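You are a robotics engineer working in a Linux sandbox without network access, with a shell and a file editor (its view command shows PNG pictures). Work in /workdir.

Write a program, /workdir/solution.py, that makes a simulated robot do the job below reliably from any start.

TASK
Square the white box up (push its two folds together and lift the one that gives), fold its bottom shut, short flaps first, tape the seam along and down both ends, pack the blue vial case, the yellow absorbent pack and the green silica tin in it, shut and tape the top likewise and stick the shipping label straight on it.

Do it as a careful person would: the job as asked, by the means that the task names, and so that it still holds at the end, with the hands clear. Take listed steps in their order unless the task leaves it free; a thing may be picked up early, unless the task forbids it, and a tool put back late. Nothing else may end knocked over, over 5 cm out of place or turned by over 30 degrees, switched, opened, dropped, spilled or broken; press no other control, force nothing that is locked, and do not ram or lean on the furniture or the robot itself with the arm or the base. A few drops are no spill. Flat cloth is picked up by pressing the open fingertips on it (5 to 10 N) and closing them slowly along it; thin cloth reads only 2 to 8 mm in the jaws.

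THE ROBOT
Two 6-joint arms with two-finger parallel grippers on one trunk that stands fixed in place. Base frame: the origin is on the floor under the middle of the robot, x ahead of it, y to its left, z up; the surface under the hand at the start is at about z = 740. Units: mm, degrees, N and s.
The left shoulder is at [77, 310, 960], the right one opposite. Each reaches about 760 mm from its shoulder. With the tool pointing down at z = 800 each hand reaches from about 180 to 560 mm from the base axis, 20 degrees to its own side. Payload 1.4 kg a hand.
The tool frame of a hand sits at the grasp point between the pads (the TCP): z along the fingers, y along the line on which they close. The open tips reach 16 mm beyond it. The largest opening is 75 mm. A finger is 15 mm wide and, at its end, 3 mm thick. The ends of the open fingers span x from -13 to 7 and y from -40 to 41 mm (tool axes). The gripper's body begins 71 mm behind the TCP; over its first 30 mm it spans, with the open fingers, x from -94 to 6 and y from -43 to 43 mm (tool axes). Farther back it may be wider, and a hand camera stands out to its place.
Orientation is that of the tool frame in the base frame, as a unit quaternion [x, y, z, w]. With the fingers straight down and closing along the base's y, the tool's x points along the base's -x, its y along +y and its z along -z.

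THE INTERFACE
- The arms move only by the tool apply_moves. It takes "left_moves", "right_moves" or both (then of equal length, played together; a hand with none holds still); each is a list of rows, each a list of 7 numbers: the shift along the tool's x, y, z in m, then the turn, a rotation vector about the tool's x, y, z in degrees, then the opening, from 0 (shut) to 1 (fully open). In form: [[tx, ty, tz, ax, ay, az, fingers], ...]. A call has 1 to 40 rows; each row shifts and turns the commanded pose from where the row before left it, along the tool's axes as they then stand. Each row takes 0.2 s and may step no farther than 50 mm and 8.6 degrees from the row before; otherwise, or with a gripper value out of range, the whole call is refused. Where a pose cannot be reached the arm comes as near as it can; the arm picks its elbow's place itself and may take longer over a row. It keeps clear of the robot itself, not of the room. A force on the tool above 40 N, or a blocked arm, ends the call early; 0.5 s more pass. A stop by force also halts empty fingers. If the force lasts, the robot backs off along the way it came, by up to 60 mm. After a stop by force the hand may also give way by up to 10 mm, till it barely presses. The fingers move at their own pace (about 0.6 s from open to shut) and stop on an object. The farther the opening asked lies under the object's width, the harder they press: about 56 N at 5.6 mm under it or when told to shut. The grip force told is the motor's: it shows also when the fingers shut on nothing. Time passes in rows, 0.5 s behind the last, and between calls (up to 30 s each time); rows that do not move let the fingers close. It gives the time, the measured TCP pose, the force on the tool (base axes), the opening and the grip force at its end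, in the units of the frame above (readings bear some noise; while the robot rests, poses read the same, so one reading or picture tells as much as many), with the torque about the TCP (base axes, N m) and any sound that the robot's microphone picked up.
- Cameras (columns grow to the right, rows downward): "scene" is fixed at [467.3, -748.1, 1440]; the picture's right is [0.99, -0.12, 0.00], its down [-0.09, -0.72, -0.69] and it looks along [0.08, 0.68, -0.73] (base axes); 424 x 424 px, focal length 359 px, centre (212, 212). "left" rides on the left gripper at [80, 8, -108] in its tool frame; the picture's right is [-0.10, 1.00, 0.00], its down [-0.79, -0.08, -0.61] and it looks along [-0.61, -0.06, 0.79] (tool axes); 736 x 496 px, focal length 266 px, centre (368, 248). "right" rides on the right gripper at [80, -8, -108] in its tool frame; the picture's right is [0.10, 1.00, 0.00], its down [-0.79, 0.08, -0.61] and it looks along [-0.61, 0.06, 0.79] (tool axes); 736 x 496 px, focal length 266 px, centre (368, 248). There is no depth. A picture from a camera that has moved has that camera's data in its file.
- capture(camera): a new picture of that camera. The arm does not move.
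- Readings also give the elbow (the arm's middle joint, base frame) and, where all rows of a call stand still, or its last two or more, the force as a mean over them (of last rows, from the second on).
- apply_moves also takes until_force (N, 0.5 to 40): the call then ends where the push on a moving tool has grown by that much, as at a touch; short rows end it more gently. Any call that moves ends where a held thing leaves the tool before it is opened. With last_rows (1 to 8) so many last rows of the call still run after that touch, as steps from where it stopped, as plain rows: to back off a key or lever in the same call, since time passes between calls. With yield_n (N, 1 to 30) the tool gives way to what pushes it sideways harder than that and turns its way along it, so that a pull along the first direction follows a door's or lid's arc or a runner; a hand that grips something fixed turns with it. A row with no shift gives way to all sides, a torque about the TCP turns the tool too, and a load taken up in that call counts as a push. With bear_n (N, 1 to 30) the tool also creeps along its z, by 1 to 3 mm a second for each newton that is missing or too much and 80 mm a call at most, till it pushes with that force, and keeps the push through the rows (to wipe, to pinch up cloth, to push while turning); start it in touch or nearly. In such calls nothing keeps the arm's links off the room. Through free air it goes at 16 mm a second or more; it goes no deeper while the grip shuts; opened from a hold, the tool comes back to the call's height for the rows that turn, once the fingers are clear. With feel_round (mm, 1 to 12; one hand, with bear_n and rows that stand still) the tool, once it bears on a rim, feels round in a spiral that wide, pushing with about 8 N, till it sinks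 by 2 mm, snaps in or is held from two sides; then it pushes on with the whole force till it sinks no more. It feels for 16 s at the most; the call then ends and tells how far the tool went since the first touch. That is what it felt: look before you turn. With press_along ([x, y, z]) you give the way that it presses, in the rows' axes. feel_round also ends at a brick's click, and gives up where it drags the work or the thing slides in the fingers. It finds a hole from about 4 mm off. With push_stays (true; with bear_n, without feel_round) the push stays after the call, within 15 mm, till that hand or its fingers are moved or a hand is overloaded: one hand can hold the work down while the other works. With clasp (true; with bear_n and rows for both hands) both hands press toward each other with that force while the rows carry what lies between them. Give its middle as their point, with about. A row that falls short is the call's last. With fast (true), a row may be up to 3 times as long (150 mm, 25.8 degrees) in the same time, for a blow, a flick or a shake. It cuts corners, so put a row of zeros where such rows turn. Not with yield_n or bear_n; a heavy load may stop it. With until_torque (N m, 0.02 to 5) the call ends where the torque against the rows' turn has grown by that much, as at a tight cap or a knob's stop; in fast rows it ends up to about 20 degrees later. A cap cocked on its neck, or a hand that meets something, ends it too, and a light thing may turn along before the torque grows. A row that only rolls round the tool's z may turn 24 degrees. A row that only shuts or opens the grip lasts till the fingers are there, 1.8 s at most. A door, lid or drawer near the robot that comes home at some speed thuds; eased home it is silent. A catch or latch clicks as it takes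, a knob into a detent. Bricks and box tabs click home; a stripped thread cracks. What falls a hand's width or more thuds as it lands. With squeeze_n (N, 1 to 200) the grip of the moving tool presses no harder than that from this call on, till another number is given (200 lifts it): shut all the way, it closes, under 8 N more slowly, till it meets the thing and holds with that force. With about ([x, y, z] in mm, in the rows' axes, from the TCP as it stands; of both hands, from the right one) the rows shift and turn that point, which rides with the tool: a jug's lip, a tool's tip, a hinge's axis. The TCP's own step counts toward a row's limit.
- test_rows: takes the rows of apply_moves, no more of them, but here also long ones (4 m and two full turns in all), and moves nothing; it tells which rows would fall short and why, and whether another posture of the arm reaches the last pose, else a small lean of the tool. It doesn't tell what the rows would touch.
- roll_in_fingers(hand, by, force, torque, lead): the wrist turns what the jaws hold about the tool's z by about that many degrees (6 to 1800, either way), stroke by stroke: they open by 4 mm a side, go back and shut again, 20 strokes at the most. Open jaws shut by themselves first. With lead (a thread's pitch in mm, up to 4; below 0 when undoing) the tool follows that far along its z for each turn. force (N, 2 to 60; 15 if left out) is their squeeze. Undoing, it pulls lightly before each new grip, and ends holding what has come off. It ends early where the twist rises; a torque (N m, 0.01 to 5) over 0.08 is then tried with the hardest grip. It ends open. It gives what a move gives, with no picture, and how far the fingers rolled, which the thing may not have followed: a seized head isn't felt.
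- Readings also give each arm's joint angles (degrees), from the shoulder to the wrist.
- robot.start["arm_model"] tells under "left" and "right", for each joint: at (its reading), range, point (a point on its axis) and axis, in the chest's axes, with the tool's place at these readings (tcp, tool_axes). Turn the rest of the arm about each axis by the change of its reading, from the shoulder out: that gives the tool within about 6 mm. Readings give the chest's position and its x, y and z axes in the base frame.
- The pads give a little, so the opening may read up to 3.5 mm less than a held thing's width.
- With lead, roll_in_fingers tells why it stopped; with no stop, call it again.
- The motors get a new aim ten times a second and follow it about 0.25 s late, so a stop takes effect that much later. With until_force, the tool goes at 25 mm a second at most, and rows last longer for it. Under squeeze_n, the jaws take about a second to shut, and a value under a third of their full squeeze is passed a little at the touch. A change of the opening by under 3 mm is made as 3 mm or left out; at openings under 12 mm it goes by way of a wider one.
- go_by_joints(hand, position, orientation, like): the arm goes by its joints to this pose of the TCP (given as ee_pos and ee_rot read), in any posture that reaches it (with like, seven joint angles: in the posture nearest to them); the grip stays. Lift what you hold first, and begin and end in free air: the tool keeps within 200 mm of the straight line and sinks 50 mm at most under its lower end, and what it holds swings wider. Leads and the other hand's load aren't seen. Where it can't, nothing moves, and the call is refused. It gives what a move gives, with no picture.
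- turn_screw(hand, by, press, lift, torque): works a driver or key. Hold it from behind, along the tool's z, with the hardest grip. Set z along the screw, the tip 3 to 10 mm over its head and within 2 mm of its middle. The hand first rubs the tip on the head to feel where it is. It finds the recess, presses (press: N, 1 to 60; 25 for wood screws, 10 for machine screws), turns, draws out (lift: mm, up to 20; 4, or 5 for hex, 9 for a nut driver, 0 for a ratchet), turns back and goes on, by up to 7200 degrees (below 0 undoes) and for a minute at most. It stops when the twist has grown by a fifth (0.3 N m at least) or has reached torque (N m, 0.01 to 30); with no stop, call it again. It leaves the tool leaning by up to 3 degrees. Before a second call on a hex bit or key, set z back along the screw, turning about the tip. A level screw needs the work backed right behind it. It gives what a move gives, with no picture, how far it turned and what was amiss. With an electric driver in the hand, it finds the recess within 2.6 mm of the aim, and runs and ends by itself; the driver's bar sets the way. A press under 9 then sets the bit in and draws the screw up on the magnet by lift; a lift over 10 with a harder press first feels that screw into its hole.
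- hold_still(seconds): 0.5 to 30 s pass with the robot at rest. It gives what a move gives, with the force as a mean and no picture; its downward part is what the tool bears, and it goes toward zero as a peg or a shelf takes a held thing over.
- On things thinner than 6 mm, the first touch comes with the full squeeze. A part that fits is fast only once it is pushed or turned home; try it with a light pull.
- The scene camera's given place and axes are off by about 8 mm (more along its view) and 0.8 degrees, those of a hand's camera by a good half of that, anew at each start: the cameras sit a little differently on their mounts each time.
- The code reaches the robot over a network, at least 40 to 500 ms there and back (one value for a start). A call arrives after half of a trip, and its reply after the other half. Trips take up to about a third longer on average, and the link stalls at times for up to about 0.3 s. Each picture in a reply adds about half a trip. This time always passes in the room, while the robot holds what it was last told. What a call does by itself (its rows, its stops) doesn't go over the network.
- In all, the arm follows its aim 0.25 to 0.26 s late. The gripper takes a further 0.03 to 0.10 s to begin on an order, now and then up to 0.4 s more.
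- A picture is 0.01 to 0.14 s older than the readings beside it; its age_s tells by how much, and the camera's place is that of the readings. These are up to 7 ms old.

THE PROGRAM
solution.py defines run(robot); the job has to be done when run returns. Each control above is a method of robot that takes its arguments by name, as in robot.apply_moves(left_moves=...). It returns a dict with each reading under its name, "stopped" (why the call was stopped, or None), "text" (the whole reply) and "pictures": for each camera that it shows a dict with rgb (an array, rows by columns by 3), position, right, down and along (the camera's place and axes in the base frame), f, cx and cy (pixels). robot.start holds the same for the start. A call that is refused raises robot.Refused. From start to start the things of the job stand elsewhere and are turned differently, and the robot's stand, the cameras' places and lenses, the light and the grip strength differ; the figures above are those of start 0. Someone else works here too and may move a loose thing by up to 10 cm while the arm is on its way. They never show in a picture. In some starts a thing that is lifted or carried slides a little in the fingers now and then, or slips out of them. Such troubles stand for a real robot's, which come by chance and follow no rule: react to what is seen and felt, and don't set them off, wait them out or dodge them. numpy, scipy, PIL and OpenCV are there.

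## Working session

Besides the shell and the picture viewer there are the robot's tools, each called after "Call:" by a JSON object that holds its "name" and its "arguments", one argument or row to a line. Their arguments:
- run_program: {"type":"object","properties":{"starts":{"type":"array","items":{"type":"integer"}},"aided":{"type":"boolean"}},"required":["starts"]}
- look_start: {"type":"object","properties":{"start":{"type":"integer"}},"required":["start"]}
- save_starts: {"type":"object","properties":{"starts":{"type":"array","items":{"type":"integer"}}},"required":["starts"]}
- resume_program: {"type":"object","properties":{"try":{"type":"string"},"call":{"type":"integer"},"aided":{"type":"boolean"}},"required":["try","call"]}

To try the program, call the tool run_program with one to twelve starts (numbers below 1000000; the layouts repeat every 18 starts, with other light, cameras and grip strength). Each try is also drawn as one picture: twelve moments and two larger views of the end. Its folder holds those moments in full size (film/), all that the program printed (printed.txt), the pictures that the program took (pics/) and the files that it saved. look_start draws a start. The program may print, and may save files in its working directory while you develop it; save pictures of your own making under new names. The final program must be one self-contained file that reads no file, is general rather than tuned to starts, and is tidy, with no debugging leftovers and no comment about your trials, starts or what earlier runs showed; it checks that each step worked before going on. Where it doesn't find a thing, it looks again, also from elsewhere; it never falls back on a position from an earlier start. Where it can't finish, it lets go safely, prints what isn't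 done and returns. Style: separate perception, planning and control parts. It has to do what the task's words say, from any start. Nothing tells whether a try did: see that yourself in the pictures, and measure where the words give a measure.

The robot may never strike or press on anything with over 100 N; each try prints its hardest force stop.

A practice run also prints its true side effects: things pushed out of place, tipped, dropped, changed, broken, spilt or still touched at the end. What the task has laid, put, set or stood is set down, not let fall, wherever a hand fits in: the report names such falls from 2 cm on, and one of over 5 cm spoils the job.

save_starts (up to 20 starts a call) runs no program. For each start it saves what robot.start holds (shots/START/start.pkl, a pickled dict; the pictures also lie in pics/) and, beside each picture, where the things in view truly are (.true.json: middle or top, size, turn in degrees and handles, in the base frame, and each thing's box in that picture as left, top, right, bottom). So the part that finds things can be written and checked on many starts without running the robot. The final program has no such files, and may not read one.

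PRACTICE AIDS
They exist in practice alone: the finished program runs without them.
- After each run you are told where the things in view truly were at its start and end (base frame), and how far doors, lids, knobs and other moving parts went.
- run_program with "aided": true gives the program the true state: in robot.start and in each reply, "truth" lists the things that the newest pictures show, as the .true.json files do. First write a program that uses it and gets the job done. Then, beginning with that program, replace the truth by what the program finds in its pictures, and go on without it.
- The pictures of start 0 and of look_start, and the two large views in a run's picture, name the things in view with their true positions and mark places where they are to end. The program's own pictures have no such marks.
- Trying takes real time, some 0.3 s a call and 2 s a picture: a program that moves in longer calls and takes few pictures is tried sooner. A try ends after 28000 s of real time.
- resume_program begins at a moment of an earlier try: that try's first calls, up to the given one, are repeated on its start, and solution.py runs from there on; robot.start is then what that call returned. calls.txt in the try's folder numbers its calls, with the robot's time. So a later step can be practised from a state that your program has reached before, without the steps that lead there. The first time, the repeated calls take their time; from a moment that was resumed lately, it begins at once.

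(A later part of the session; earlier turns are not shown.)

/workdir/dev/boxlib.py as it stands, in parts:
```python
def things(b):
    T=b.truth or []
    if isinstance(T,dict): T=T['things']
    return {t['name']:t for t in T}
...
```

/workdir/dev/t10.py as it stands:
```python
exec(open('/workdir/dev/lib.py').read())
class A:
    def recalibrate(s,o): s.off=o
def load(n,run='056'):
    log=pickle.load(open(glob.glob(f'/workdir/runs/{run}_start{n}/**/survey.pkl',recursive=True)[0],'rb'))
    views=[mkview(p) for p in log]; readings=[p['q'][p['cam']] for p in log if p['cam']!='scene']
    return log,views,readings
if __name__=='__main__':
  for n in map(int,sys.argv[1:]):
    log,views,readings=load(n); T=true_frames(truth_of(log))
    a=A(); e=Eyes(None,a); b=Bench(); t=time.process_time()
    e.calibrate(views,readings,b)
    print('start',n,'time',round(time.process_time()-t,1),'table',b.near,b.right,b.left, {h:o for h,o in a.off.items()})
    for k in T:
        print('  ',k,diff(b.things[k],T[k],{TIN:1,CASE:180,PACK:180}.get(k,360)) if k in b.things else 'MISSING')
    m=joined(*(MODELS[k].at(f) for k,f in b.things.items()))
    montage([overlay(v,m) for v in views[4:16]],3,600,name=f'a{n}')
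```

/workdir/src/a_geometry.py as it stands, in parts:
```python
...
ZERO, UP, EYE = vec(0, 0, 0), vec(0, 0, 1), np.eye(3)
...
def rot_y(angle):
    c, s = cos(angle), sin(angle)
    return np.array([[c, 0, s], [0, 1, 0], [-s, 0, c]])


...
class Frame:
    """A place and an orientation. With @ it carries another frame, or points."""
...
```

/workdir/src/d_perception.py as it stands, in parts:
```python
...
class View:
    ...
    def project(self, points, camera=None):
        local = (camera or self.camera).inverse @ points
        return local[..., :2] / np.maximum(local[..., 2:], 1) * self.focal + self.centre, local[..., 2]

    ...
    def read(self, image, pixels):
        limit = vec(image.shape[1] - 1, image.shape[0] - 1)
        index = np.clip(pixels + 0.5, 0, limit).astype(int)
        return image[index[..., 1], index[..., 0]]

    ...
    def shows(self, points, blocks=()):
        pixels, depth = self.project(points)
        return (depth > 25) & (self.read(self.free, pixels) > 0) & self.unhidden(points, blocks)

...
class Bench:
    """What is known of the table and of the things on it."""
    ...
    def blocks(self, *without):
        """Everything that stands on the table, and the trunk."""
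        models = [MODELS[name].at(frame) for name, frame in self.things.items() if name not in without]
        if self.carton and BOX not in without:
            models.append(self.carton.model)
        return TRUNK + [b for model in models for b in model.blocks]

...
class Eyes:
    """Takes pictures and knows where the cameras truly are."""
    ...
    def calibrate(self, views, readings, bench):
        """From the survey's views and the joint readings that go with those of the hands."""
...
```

```bash
cd /workdir && cat > dev/t12.py <<'EOF'
exec(open('/workdir/dev/t10.py').read().split("if __name__")[0])
log,views,readings=load(14)
a=A(); e=Eyes(None,a); b=Bench(); e.calibrate(views,readings,b)
F=b.things[LEAFLET]@Frame(ZERO,rot_y(-63))
u,v=np.meshgrid(np.linspace(215,-215,860),np.linspace(302,-5,614)); P=F@np.dstack([v,u,0*u]).reshape(-1,3)
acc=0;W=0
for vw in views:
    px,d=vw.project(P); ok=vw.shows(P,b.blocks(LEAFLET)); w=ok*(vw.focal/np.maximum(d,1))**8
    im=cv2.remap(vw.rgb,px.reshape(614,860,2).astype(np.float32),None,cv2.INTER_CUBIC).astype(float); w=w.reshape(614,860,1)
    acc=acc+im*w; W=W+w
cv2.imwrite('v/a.png',np.clip(acc/(W+1e-12)*1.3,0,255)[:,:,::-1].astype(np.uint8))
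EOF
python dev/t12.py
```

```text
(no output)
```

View /workdir/v/a.png

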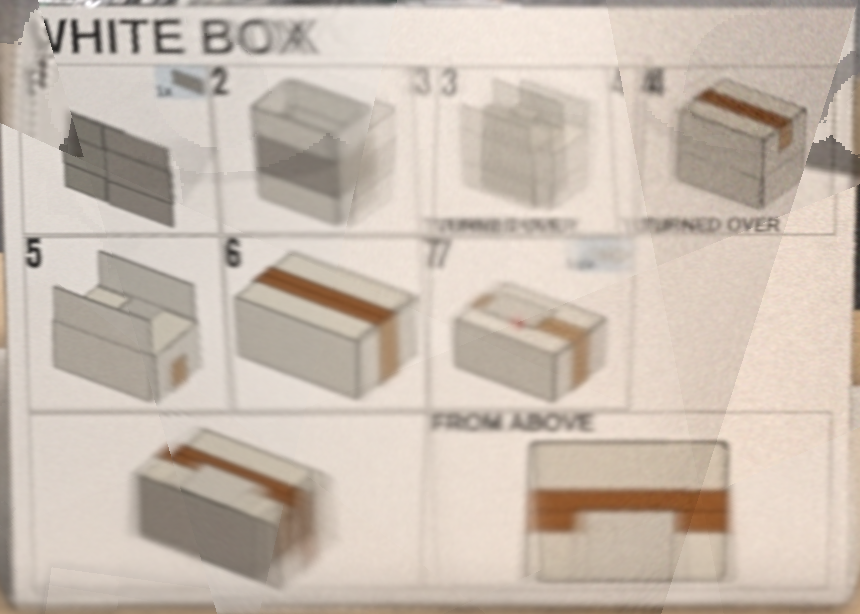

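```bash
cd /workdir && grep -l "g(100,-55,45" runs/*/solution.py; cat runs/050_start4/printed.txt | cut -c1-260 | head -30; ls runs/050_start4; cat dev/search3.py | head -50; cat runs/047_start4/solution.py | awk '/^def run/,0'; cat runs/047_start4/printed.txt | cut -c1-220
```

```text
runs/050_start4/solution.py
 t=290.7 | r p=[347.7 202.6 1048.9] dp=[1.7 2.9 6.4] push=[0.5 -0.9 6.6] w=21.8 heard: rip
   [1] bbf=90 box [412, -76, 866] yaw -57 tilt 90; btf=1 bw=92[543, 4, 866] fbf=90 gun [360, 155, 1034] yaw -57 tilt 91; lbf=95 lw=88 rbf=90
roller [124.4 -8.4  5. ] lean 59 origin [221.  -8.2 122.3] true [224.5 -1.1 117. ]
   [2] bbf=90 box [420, -91, 866] yaw -56 tilt 90; btf=1 bw=92[550, -9, 866] fbf=90 ftf=1 gun [369, 139, 978] yaw -57 tilt 91; lw=88 rbf=90
roller [107.1 -7.4 -52.6] lean 58 origin [203.  -8.  65.3] true [206.2 -0.3 61. ]
30 t=299.3 | r p=[402.6 118.1 1049.5] dp=[2.6 4.7 5.6] push=[-2.3 -1.6 5.7] w=21.8 heard: snap
   [3] bbf=90 box [423, -96, 866] yaw -56 tilt 90; btf=1 bw=92[553, -13, 866] fbf=90 ftf=1 gun [407, 82, 1013] yaw -56 tilt 91; lw=88 rbf=90
roller [105.6 -10. -50.4] lean 29 origin [131.6 -9.6 99.3] true [137.7 -2.3 96. ]
   [4] bbf=90 box [423, -96, 866] yaw -56 tilt 90; btf=1 bw=92[553, -13, 866] fbf=90 ftf=1 gun [371, 132, 1149] yaw -56 tilt 91; lw=88 rbf=90
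roller [163.5 -4.2 85.7] lean 29 origin [190.  -4.9 235.3] true [199.2  1.7 232. ]
SAVED state 305.5
calls.txt
film
film.png
ld.pkl
ld.png
le.pkl
le.png
lf.pkl
lf.png
lg.pkl
lg.png
pics
printed.txt
s01.pkl
s01.png
s02.pkl
s02.png
s03.pkl
s03.png
s04.pkl
s04.png
solution.py
state.st
import sys
for f in ('kin','cam','geo','gunlib'): exec(open(f+'.py').read())
from scipy.optimize import minimize
np.set_printoptions(precision=0,suppress=True,linewidth=200)
G=gripof(15,1,-48)
def thin(S,n=4):
    P,r,k=S; keep=(k>2)|(np.arange(len(k))%n==0); return P[keep],r[keep],k[keep]
def right(o,sa):
    S=Rz(sa); out=[]; m=99
    for al,dz,le in ((-126,-45,-20),(-20,14,30),(30,14,30),(80,14,40),(114,14,50),(126,0,58),(126,-50,58),(140,-50,30)):
        p,R=at(G,o+S@V(al,0,dz),gunR(sa,le),ROLLER); q=ik('right',p,R); m=min(m,margin('right',p,R))
        if q is None: return None,-99
        Rg=R@G[1].T
        if al>-100: out.append(tuple(np.concatenate(x) for x in zip(thin(arm_shape('right',q,0.3)),gun_shape(p-Rg@G[0],Rg))))
    return [np.concatenate(x) for x in zip(*out)],m
from scipy.spatial.distance import cdist
rng=np.random.default_rng(0)
for z in (917,843):
  for cx,cy,sa in ((480,-50,120),(450,-50,120),(450,-100,120),(450,0,120),(450,-50,135),(480,-20,135),(450,-50,150),(480,0,150),(480,0,165),(450,-60,105)):
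    o=V(cx,cy,z); S=Rz(sa); Rs,mr=right(o,sa)
    if Rs is None: print(z,cx,cy,sa,'right unreachable'); continue
    box=block(o-V(0,0,50),(226,156,100),S)
    def f(x,show=False):
        al,sd=np.clip(x[0],-95,95),np.clip(x[1],-68,68); R=S@frame((x[2]/50,x[3]/50,-1),(1,0,0))@Rz(x[4]); p=o+S@V(al,sd,3)-R@V(0,0,16)
        m=margin('left',p,R)
        if m<-20: return 200
        L=thin(arm_shape('left',ik('left',p,R),0)); d=(cdist(L[0],Rs[0])-L[1][:,None]-Rs[1]).min(); db=gap(L[0][L[2]>1],L[1][L[2]>1],box).min()
        if show: return f'clear {d:.0f} box {db:.0f} margin {m:.0f} at {al:.0f},{sd:.0f} z={R[:,2]@S*100} x={R[:,0]@S*100}'
        return -min(d,db+20,m*2)
    X=rng.uniform((-95,-68,-70,-50,-180),(95,68,30,50,180),(250,5)); X=X[np.argsort([f(x) for x in X])[:2]]
    r=min((minimize(f,x,method='Nelder-Mead',options=dict(maxfev=120,initial_simplex=x+np.vstack([np.zeros(5),np.eye(5)*15]))) for x in X),key=lambda r:r.fun)
    print(z,cx,cy,sa,'right margin',round(mr),f(r.x,True),flush=True)
def run(robot):
    b=Bot(robot); b.restore('046_start4/state'); b.verbose=False; up=V(0,0,1)
    o,S=V(479,-48,917),Rz(118); g,where=taper(b,o,S)
    def see(n): b.look(); b.snap('left','l'+n); print(where(),b.felt('right')@S)
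    b.move(left=(b.cmd['left'][0]+S@V(35,0,30),None,1),step=8); see('a')
    b.move(left=(b.cmd['left'][0]+V(30,200,20),None,1),step=20)
    b.move(left=(V(520,330,900),frame((0.25,-0.6,-0.75),(0,1,0)),1),step=20)
    b.move(right=g(40,14,30,(0,0,-6),-5),step=6); see('b')
    b.move(right=g(100,14,45,(0,0,-6),-5),step=6,turn=3); see('c')
    b.save('edge')
    b.move(right=[g(114+12*sind(a),2+12*cosd(a),50+a*10/90,(0,0,-6*cosd(a)),-5) for a in range(0,91,15)],turn=4); see('d')
    b.move(right=g(126,-50,60,Z3,-5),step=5); see('e')
    b.save('down')
    b.move(right=g(126,-50,30,Z3,-5),turn=3); see('f')
    b.move(right=g(180,-50,30,Z3,-5),step=6); see('g')
    b.save()
   [1] bbf=90 box [412, -76, 866] yaw -57 tilt 90; bw=92[543, 4, 866] fbf=90 ftf=1 gun [468, -42, 1078] yaw -63 tilt 90; lbf=95 lw=88 rbf=90 rw=88
roller [-19.1  4.  10. ] lean 29 origin [7.6  0.1 159.5] true [10.5  6.9 161. ] [0.5 0.5 1.2]
   [2] bbf=90 box [412, -76, 866] yaw -57 tilt 90; bw=92[543, 4, 866] fbf=90 ftf=1 gun [444, 15, 1078] yaw -62 tilt 90; lbf=95 lw=88 rbf=90 rw=88
roller [40.8 -1.5 11. ] lean 30 origin [68.5 -5.3 160.3] true [72.1  1.3 161. ] [0.3 0.4 1.5]
   [3] bbf=90 box [412, -76, 866] yaw -57 tilt 90; btf=1 bw=92[543, 4, 866] fbf=90 gun [399, 102, 1065] yaw -62 tilt 90; lbf=95 lw=88 rbf=90
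roller [101.6 -4.2 12.8] lean 44 origin [166.4 -6.9 150.2] true [170.  0.2 148. ] [ 1.3 -0.7  2.9]
SAVED edge 285.9
   [4] bbf=90 box [412, -76, 866] yaw -57 tilt 90; btf=1 bw=92[544, 3, 866] fbf=90 gun [371, 158, 1033] yaw -61 tilt 91; lbf=95 lw=88 rbf=90
roller [132.4 -8.6  4.1] lean 59 origin [228.9 -8.3 121.5] true [232.6 -1.4 116. ] [-1.4 -1.   7.2]
   [5] bbf=90 box [413, -78, 866] yaw -57 tilt 90; btf=1 bw=92[545, 1, 866] fbf=90 ftf=1 gun [371, 157, 982] yaw -61 tilt 91; lw=88 rbf=90
roller [133.3 -8.4 -47.4] lean 58 origin [229.5 -8.  70.3] true [231.7 -0.9 65. ] [-1.4 -1.4  6.4]
SAVED down 292.2
   [6] bbf=90 box [415, -80, 866] yaw -58 tilt 90; btf=1 bw=92[548, -3, 866] fbf=90 ftf=1 gun [403, 97, 1016] yaw -60 tilt 91; lw=88 rbf=90
roller [131.5 -8.4 -46.4] lean 29 origin [157.9 -8.4 103.2] true [163.7 -1.  99. ] [-0.6  0.8  5.1]
   [7] bbf=90 box [415, -80, 866] yaw -58 tilt 90; btf=1 bw=92[548, -3, 866] fbf=90 ftf=1 gun [380, 143, 1017] yaw -59 tilt 91; lw=88 rbf=90
roller [184.8 -8.6 -44.8] lean 29 origin [211.1 -8.4 104.9] true [215.1 -2.3 100. ] [-1.4  0.2  4.9]
SAVED state 298.6
```

```bash
cd /workdir && python - <<'EOF'
import cv2,numpy as np
ims=[cv2.imread(f'runs/050_start4/l{k}.png')[0:330,130:610] for k in 'defg']
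cv2.imwrite('v/a.png',np.vstack([np.hstack(ims[:2]),np.hstack(ims[2:])]))
EOF
cat runs/046_start4/printed.txt | cut -c1-200; awk '/^def run/,0' runs/046_start4/solution.py
```

```text
   [1] bbf=90 box [409, -82, 867] yaw -62 tilt 90; btf=1 bw=92[548, -15, 867] fbf=90 gun [578, -248, 989] yaw 115 tilt 90; lbf=95 lw=88 rbf=90 rw=88
roller [-121.3  0.4 -46.3] lean -21 origin [-219.1  -0.7  69.9] true [-220.8  6.4  72. ]
   [2] bbf=90 box [410, -82, 866] yaw -62 tilt 90; bw=92[548, -14, 866] fbf=90 gun [577, -244, 1036] yaw 115 tilt 91; lbf=95 lw=88 rbf=90 rw=88
roller [-115.   0.1  2.7] lean -22 origin [-215.9  -0.9 116.3] true [-216.8  5.4 119. ]
   [3] bbf=90 box [410, -82, 866] yaw -62 tilt 90; bw=92[548, -14, 866] fbf=90 gun [511, -118, 1080] yaw -60 tilt 90; lbf=95 lw=88 rbf=90 rw=88
roller [-99.8  0.7  8.4] lean 27 origin [-78.1 -1.3 158.8] true [-74.6  4.6 163. ]
   [4] bbf=90 box [410, -82, 866] yaw -62 tilt 90; bw=92[548, -14, 866] fbf=90 gun [491, -88, 1078] yaw -63 tilt 90; lbf=95 lw=88 rbf=90 rw=88
roller [-68.4  5.1  8.9] lean 30 origin [-40.8  0.7 158.2] true [-38.7  8.1 161. ]
   [5] bbf=90 box [410, -82, 866] yaw -62 tilt 90; bw=92[548, -14, 866] fbf=90 gun [468, -43, 1078] yaw -63 tilt 89; lbf=95 lw=88 rbf=90 rw=88
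roller [-19.  5.  9.4] lean 30 origin [8.9  0.4 158.8] true [11.8  7.3 161. ]
SAVED state 269.9
def run(robot):
    b=Bot(robot); b.restore('045_start4/state'); b.verbose=False; up=V(0,0,1)
    o,S=V(480,-50,917),Rz(118); g,where=taper(b,o,S)
    def see(n): b.look(); b.snap('left','l'+n); print(where())
    b.move(right=g(-140,-45,-20),step=5,turn=4)
    b.move(right=g(-126,-45,-20),step=4); b.move(right=g(-126,-45,-20,(5,0,0))); see('a')
    b.move(right=g(-126,0,-20,(5,0,0)),step=5); see('b')
    b.move(right=[g(-114-12*cosd(a),2+12*sind(a),-20+a*50/90,(5*cosd(a),0,-6*sind(a))) for a in range(15,91,15)],turn=4); see('c')
    b.move(right=g(-70,14,30,(0,0,-6)),step=6); see('d')
    b.move(right=g(-20,14,30,(0,0,-6)),step=6); see('e')
    b.save()
```

View /workdir/v/a.png

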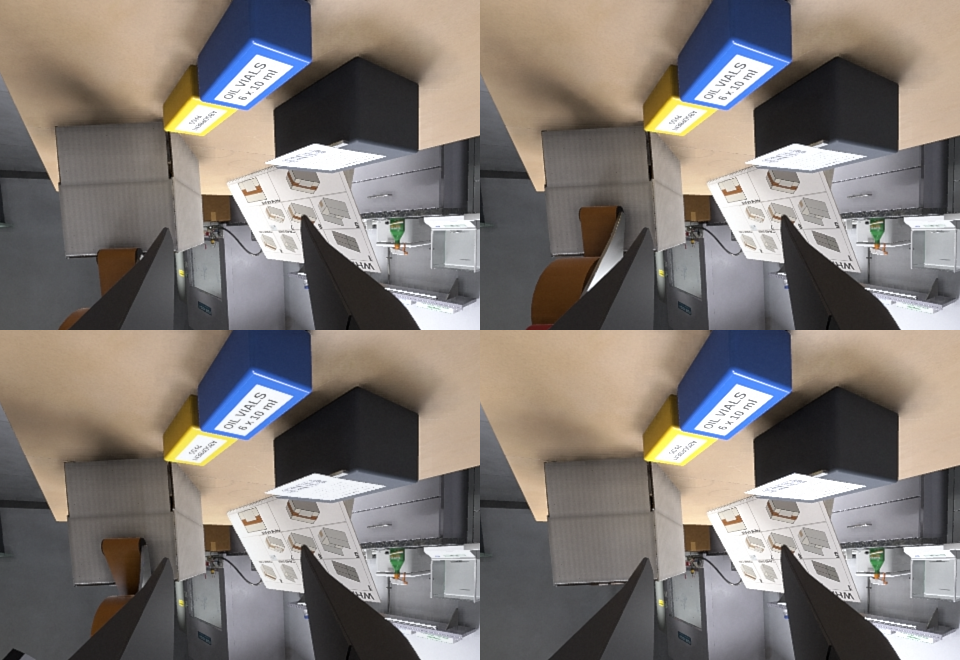

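```bash
cd /workdir/dev && timeout 500 python search3.py
```

```text
917 480 -50 120 right margin 31 clear 0 box 70 margin 26 at 95,-68 z=[-72.  52. -46.] x=[ 27. -39. -88.]
917 450 -50 120 right margin 28 clear 9 box 74 margin 27 at 95,-68 z=[-64.  34. -69.] x=[-45.  56.  70.]
917 450 -100 120 right margin 29 clear 23 box 70 margin 22 at 95,-68 z=[-79.  44. -42.] x=[-12.  56.  82.]
917 450 0 120 right margin 27 clear -21 box 75 margin 42 at 95,-60 z=[-62. -12. -77.] x=[-40.  90.  18.]
917 450 -50 135 right margin 37 clear 47 box 68 margin 24 at 95,-68 z=[-79.  55. -25.] x=[ 35.   7. -93.]
917 480 -20 135 right margin 40 clear 37 box 68 margin 19 at 95,-68 z=[-79.  55. -25.] x=[ 39.  16. -90.]
917 450 -50 150 right margin 26 clear 70 box 51 margin 35 at -92,-68 z=[-58.  71. -40.] x=[ 71.  20. -68.]
917 480 0 150 right unreachable
917 480 0 165 right unreachable
917 450 -60 105 right margin 19 clear -9 box 6 margin -5 at -66,-27 z=[ -2. -78. -62.] x=[ 43. -57.  70.]
843 480 -50 120 right margin 31 clear 11 box 66 margin 9 at 95,-68 z=[-83.  53. -16.] x=[-13. -47. -87.]
843 450 -50 120 right margin 28 clear 14 box 68 margin 14 at 95,-68 z=[-90.  40. -16.] x=[ 43.  77. -47.]
843 450 -100 120 right margin 29 clear 43 box 71 margin 28 at 95,-68 z=[-78.  45. -43.] x=[ 62.  47. -62.]
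843 450 0 120 right margin 27 clear -23 box 69 margin 26 at 95,-28 z=[-74.  34. -58.] x=[ 21. -70. -68.]
843 450 -50 135 right margin 35 clear 47 box 69 margin 24 at 95,-68 z=[-74.  59. -32.] x=[ 45.   8. -89.]
843 480 -20 135 right margin 39 clear 47 box 68 margin 23 at 95,-68 z=[-80.  52. -30.] x=[ 39.   7. -92.]
843 450 -50 150 right margin 21 clear 52 box 75 margin 26 at 46,-68 z=[-29.  83. -47.] x=[95. 31. -4.]
843 480 0 150 right margin 25 clear 51 box 62 margin 26 at 44,-68 z=[-57.  72. -39.] x=[ 79.  34. -52.]
843 480 0 165 right unreachable
843 450 -60 105 right margin 19 clear -19 box 74 margin 53 at 95,-65 z=[-71. -10. -69.] x=[-33.  92.  21.]
```

```bash
cd /workdir && for r in 053 054; do echo "#### $r"; d=$(ls -d runs/${r}_start*|head -1); echo $d; awk '/^def run/,0' $d/solution.py | head -30; cut -c1-230 $d/printed.txt | head -16; done; cut -c1-250 runs/052_start4/printed.txt; cut -c1-200 runs/040_start4/printed.txt;  cut -c1-200 runs/041_start4/printed.txt
```

```text
#### 053
runs/053_start4
def run(robot):
    b=Bot(robot); b.restore('051_start4/yawed'); b.verbose=False; up=V(0,0,1)
    c=V(423,4,866)
    def cl(c,psi,gap,F=0): return {h:(*clasp2(h,c,0,psi,25,114+gap),1.0,V(0,-SIDE[h]*F,0)) for h in SIDE}
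    def see():
        b.snap('scene'); print(on_walls(b)[:60],b.last['left_force'],b.last['right_force'])
    b.goq(**{h:w[:3] for h,w in cl(c,-65,30).items()})
    b.move(**cl(c,-65,0),step=5); b.move(**cl(c,-65,0,14))
    for z in (45,70,95):
        b.move(**cl(c+V(0,0,z),-65,0,14),step=6); see()
    b.move(**cl(c+V(0,0,45),-65,0,14),step=6); see()
    for psi in (-52,-50,-49,-48,-47,-46,-45):
        b.move(**cl(c+V(0,0,45),psi,0,14),turn=2); see(); print('   ',b.last['left_joint angles'],b.last['right_joint angles'])
        b.snap('left','l%d'%-psi)
    b.save()
c=[425.5  7.5 907.5] z=[-2.  -1. -100.] e=[ 0.9 -100.   1.8] [-0.6, 12.2, -3.1] [1.0, -12.8, -3.8]
c=[425.5  8. 932. ] z=[-1.  -1. -100.] e=[ 0.9 -100.   0.9]  [0.4, 13.0, -3.8] [-0.7, -10.9, -3.0]
c=[425.5  7.5 956.5] z=[-1.  -1. -100.] e=[ 0.9 -100.   0.9] [0.3, 12.0, -3.4] [-1.3, -11.8, -2.7]
c=[425.  7.5 908. ] z=[-1.  -1. -100.] e=[ 0.9 -100.   0.9]  [1.3, 12.1, 1.3] [-0.1, -12.7, 1.4]
c=[424.5  8. 906.5] z=[-23.1 -1. -97.3] e=[ 0.9 -100.   1.8] [0.5, 10.7, -2.8] [-0.8, -10.4, -2.6]
    [8.3, 6.5, 0.0, 150.4, -38.0, 32.4, -85.3] [10.5, 7.2, 0.0, 148.8, -37.8, 33.3, -81.2]
c=[425.  8. 906.5] z=[-25.9 -1. -96.6] e=[ 0. -100.   0.9] l [-0.7, 10.7, -1.1] [-2.0, -11.1, -2.5]
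    [8.3, 5.9, 0.0, 149.0, -34.0, 32.2, -85.2] [10.3, 6.6, 0.0, 147.4, -33.9, 33.0, -80.9]
c=[424.5  8.5 906. ] z=[-28. -1. -96.] e=[ 0. -100.   0.9] l [-0.3, 10.8, -4.2] [-1.1, -10.2, -3.7]
    [8.2, 5.8, 0.0, 148.2, -32.0, 32.0, -85.0] [10.3, 6.4, 0.0, 146.4, -31.5, 32.7, -80.8]
c=[425.  8. 892.] z=[-50.9 -5. -85.9] e=[1.8 -99.9  4.5] l=[ [-0.8, 11.0, -3.0] [-0.7, -9.9, -1.4]
    [8.1, 5.6, 0.0, 147.4, -30.3, 31.8, -85.0] [10.2, 6.4, 0.0, 146.3, -31.2, 32.6, -80.4]
c=[426.5  7.5 892. ] z=[-54.  -4. -84.1] e=[0. -99.9  4.6] l [-0.5, 10.6, -2.1] [2.9, -11.9, -1.1]
    [8.1, 5.4, 0.0, 146.9, -29.2, 31.7, -84.8] [10.1, 6.1, 0.0, 145.2, -28.6, 32.4, -80.2]
c=[426.5  7.5 892. ] z=[-54.  -4. -84.1] e=[0. -99.9  5.4] l [-1.3, 9.8, -2.6] [0.5, -10.6, -2.7]
    [8.0, 5.3, 0.0, 146.3, -27.7, 31.5, -84.6] [10.1, 6.0, 0.0, 144.9, -27.9, 32.4, -80.0]
#### 054
runs/054_start4
def run(robot):
    b=Bot(robot); b.restore('051_start4/yawed'); b.verbose=False; up=V(0,0,1)
    def pose():
        b.snap('scene'); c,e,d,z=boxpose(things(b)); return c,np.degrees(np.arctan2(e[1],e[0]))+90,np.degrees(np.arctan2(-z[0],-z[2]))
    for name,beta,p0,kw in (('b17',17,-60,{}),('b35',35,-70,{}),('direct',25,-30,{}),('builtin',25,-65,dict(clasp=True,bear_n=12))):
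        c,yaw,t=pose(); F=0 if kw else 14
        def cl(c,psi,gap,F=0,yaw=0): return {h:(*clasp2(h,c,yaw,psi,beta,114+gap),1.0,V(0,-SIDE[h]*F,0)) for h in SIDE}
        b.move(**cl(c,p0,30,0,yaw),step=15)
        b.move(**cl(c,p0,0,0,yaw),step=5); b.move(**cl(c,p0,0,F,yaw),**kw)
        c=V(430,0,866); b.move(**cl(c+up*12,p0,0,F),step=4,**kw); o=[]; c1,_,t=pose(); o.append((0,round(c1[2]-878),round(t)))
        for a in range(8,57,8):
            h=max(126*cosd(a)+79*sind(a)-126,0)+12
            b.move(**cl(c+up*h,p0+a,0,F),turn=2,step=4,**kw); c1,_,t=pose(); o.append((p0+a,round(c1[2]-866-h),round(t-a)))
            if abs(t-a)>7 or c1[2]<866+h-9: break
        print(name,o)
        b.move(**seq([cl(c+up*(max(126*cosd(x)+79*sind(x)-126,0)+8),p0+x,0,F) for x in np.linspace(a,0,8)]+[cl(c,p0,0,F)]),**kw)
        b.move(**cl(c,p0,35),step=8)
b17 [(0, -2, 1), (-52, -4, 1), (-44, -5, 2), (-36, -7, 2), (-28, -8, 3), (-20, -8, 4), (-12, -14, 5)]
Traceback (most recent call last):
  File "solution.py", line 323, in run
    b.move(**cl(c,p0,30,0,yaw),step=15)
    ~~~~~~^^^^^^^^^^^^^^^^^^^^^^^^^^^^^
  File "solution.py", line 202, in move
    a,A=prev[h]; c,C=prev[h]=s.toraw(h,p0+(p-p0)*i/n,R0@Rot.from_rotvec(rv*i/n).as_matrix(),f0+(f-f0)*i/n)
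                             ~~~~~~~^^^^^^^^^^^^^^^^^^^^^^^^^^^^^^^^^^^^^^^^^^^^^^^^^^^^^^^^^^^^^^^^^^^^^^
  File "solution.py", line 177, in toraw
    if ((q<LO).any() or (q>HI).any()) : raise ValueError(f'LIMIT {h} {q} at {p}')
                                        ^^^^^^^^^^^^^^^^^^^^^^^^^^^^^^^^^^^^^^^^^
ValueError: LIMIT left [ -5.2  40.8 157.9 -90.   55.6  91.2] at [412.7 156.5 835.3]
c=[425.  7. 907.5] z=[-1.  -0. -100.] e=[ 0.9 -100.   0. ] l=[-110.5  13.1 -34.9][-111.  -19.5  36.1] F=11 r=[112.8 -18.7 31.6][113.3 13.7 -38.8] F=-1 12.8 -13.2
c=[425.5  7. 907. ] z=[-8.  -1. -99.7] e=[ 0.9 -100.   0.9] l=[-110.4  13.1 -36. ][-111.4 -19.5  34.8] F=10 r=[112.6 -18.5 31.2][113.6 13. -39.6] F=-0 13.1 -12.9
c=[425.  8. 906.5] z=[-15.  -1. -98.9] e=[ 0. -100.   0.9] l=[-110.6  13.1 -36.1][-111.5 -19.5  34.8] F=10 r=[113.5 -17.5 31.1][113.6 14.1 -39.6] F=1 11.2 -10.6
c=[425.  7. 905.5] z=[-21.  -1. -97.8] e=[ 0. -100.   1.8] l=[-110.7  12.9 -36.4][-112.  -19.7  34.3] F=6 r=[112.2 -17.9 29.3][113.  13.4 -41.3] F=-0 11.7 -10.9
c=[425.  7. 904.5] z=[-28. -1. -96.] e=[ 0. -100.   0.9] l=[-111.1  13.1 -36.8][-111.9 -19.6  34. ] F=4 r=[112.7 -18.2 29.5][113.  13.3 -41.2] F=0 10.3 -11.0
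c=[388.  7. 866.] z=[ 3.  -1. -100.] e=[ 0. -100.   1.8] l=[-110.3  64.3 -68.6][-111.6  8.3 -14.5] F=6 r=[112.7 11. -18. ][113.7 66.5 -71.6] F=1 12.3 -12.9
c=[388.  7. 866.] z=[ 3.  -1. -100.] e=[ 0. -100.   0.9] l=[-110.5  66.9 -68. ][-111.4  7.  -18.3] F=6 r=[113.6  8.9 -21.2][114.1 68.7 -70. ] F=-5 10.4 -10.2
c=[388.  6.5 865. ] z=[ 3.  -1. -100.] e=[ 0. -100.   0.9] l=[-110.5  68.4 -66.6][-111.3  4.5 -22.2] F=6 r=[113.1  7.2 -24.4][113.3 71.2 -67.8] F=-6 12.3 -14.3
c=[388.5  6.5 865. ] z=[ 3.  -1. -100.] e=[ 0.9 -100.   0.9] l=[-110.  73.  -59.3][-111.3  2.  -27.3] F=6 r=[113.2  3.4 -29.6][113.8 73.6 -61.9] F=-6 11.4 -12.1
c=[388.  5.5 866. ] z=[3.  -2. -99.9] e=[ 0. -100.   1.8] l=[-111.  75.2 -52.5][-111.9  -0.3 -33.3] F=8 r=[112.8  0.3 -34.1][112.8 75.4 -52.8] F=-9 11.1 -11.6
SAVED state 371.8
   [1] box [355, -2, 855] yaw -93 tilt 72; bw=87[502, 0, 902] lw=93 rw=93
c=[428.  -1. 878.5] z=[30.  -1.5 -95.4] a=93.3 l=[
   [2] box [355, -1, 856] yaw -93 tilt 72; bw=86[502, 0, 902] ftf=11 lw=94 rw=94
c=[428.5 -0.5 879. ] z=[30.  -1.2 -95.4] a=93.6 l=
   [3] box [361, -2, 858] yaw -92 tilt 72; bw=87[507, 0, 906] ftf=6 lw=93 rw=93
c=[434. -1. 882.] z=[31.4 -1.9 -94.9] a=93.0 l=[-2
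18.32807233657099
   [4] box [359, 1, 885] yaw -93 tilt 87; bw=87[512, 1, 892] ftf=1 lbf=-1 ltf=4 lw=93 rbf=2 rw=93
c=[435.5  1. 888. ] z=[4.7  1.1 -99.9] a=92.9 l=[-
   [5] box [347, 3, 865] yaw -91 tilt 88; bw=88[500, 4, 871] ftf=10 lw=92 rw=92
c=[423.5  3.5 868. ] z=[4.  -0.1 -99.9] a=91.6 l=[
   [6] box [350, 4, 866] yaw -91 tilt 90; bw=89[504, 4, 866] lw=91 rw=91
c=[427.  4. 866.] z=[ 0.  -0. -100.] a=91.0 l=[-4.
SAVED state 110.8
   [1] box [350, 4, 866] yaw -91 tilt 90; bw=89[504, 4, 866] lw=91 rw=91
   [2] box [350, 4, 866] yaw -91 tilt 90; bw=89[504, 4, 866] lw=91 rw=91
   [3] box [350, 7, 866] yaw -91 tilt 90; bw=90[504, 5, 866] lbf=26 lw=90 rbf=27 rw=90
   [4] box [353, 7, 866] yaw -91 tilt 90; btf=2 bw=90[507, 4, 866] lbf=93 lw=90 rbf=81 rw=90
   [5] box [350, 8, 866] yaw -91 tilt 90; btf=1 bw=90[504, 5, 866] lbf=48 lw=90 rbf=41 rw=90
SAVED half 127.4
   [6] box [352, 8, 866] yaw -91 tilt 90; btf=2 bw=90[505, 5, 866] lbf=118 lw=90 rbf=109 rw=90
line 62  N=5 {'l-left': (-1, 1, 4), 'r-right': (-1, 1, 4)}
   [7] box [352, 8, 866] yaw -91 tilt 90; btf=2 bw=90[505, 5, 866] lbf=144 lw=90 rbf=137 rw=90
line 63  N=17 {'l-left': (5, 1, 0), 'r-right': (4, 1, 0)}
   [8] box [350, 8, 866] yaw -91 tilt 90; btf=1 bw=90[504, 5, 866] lbf=77 lw=90 rbf=73 rw=90
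SAVED state 137.9
```

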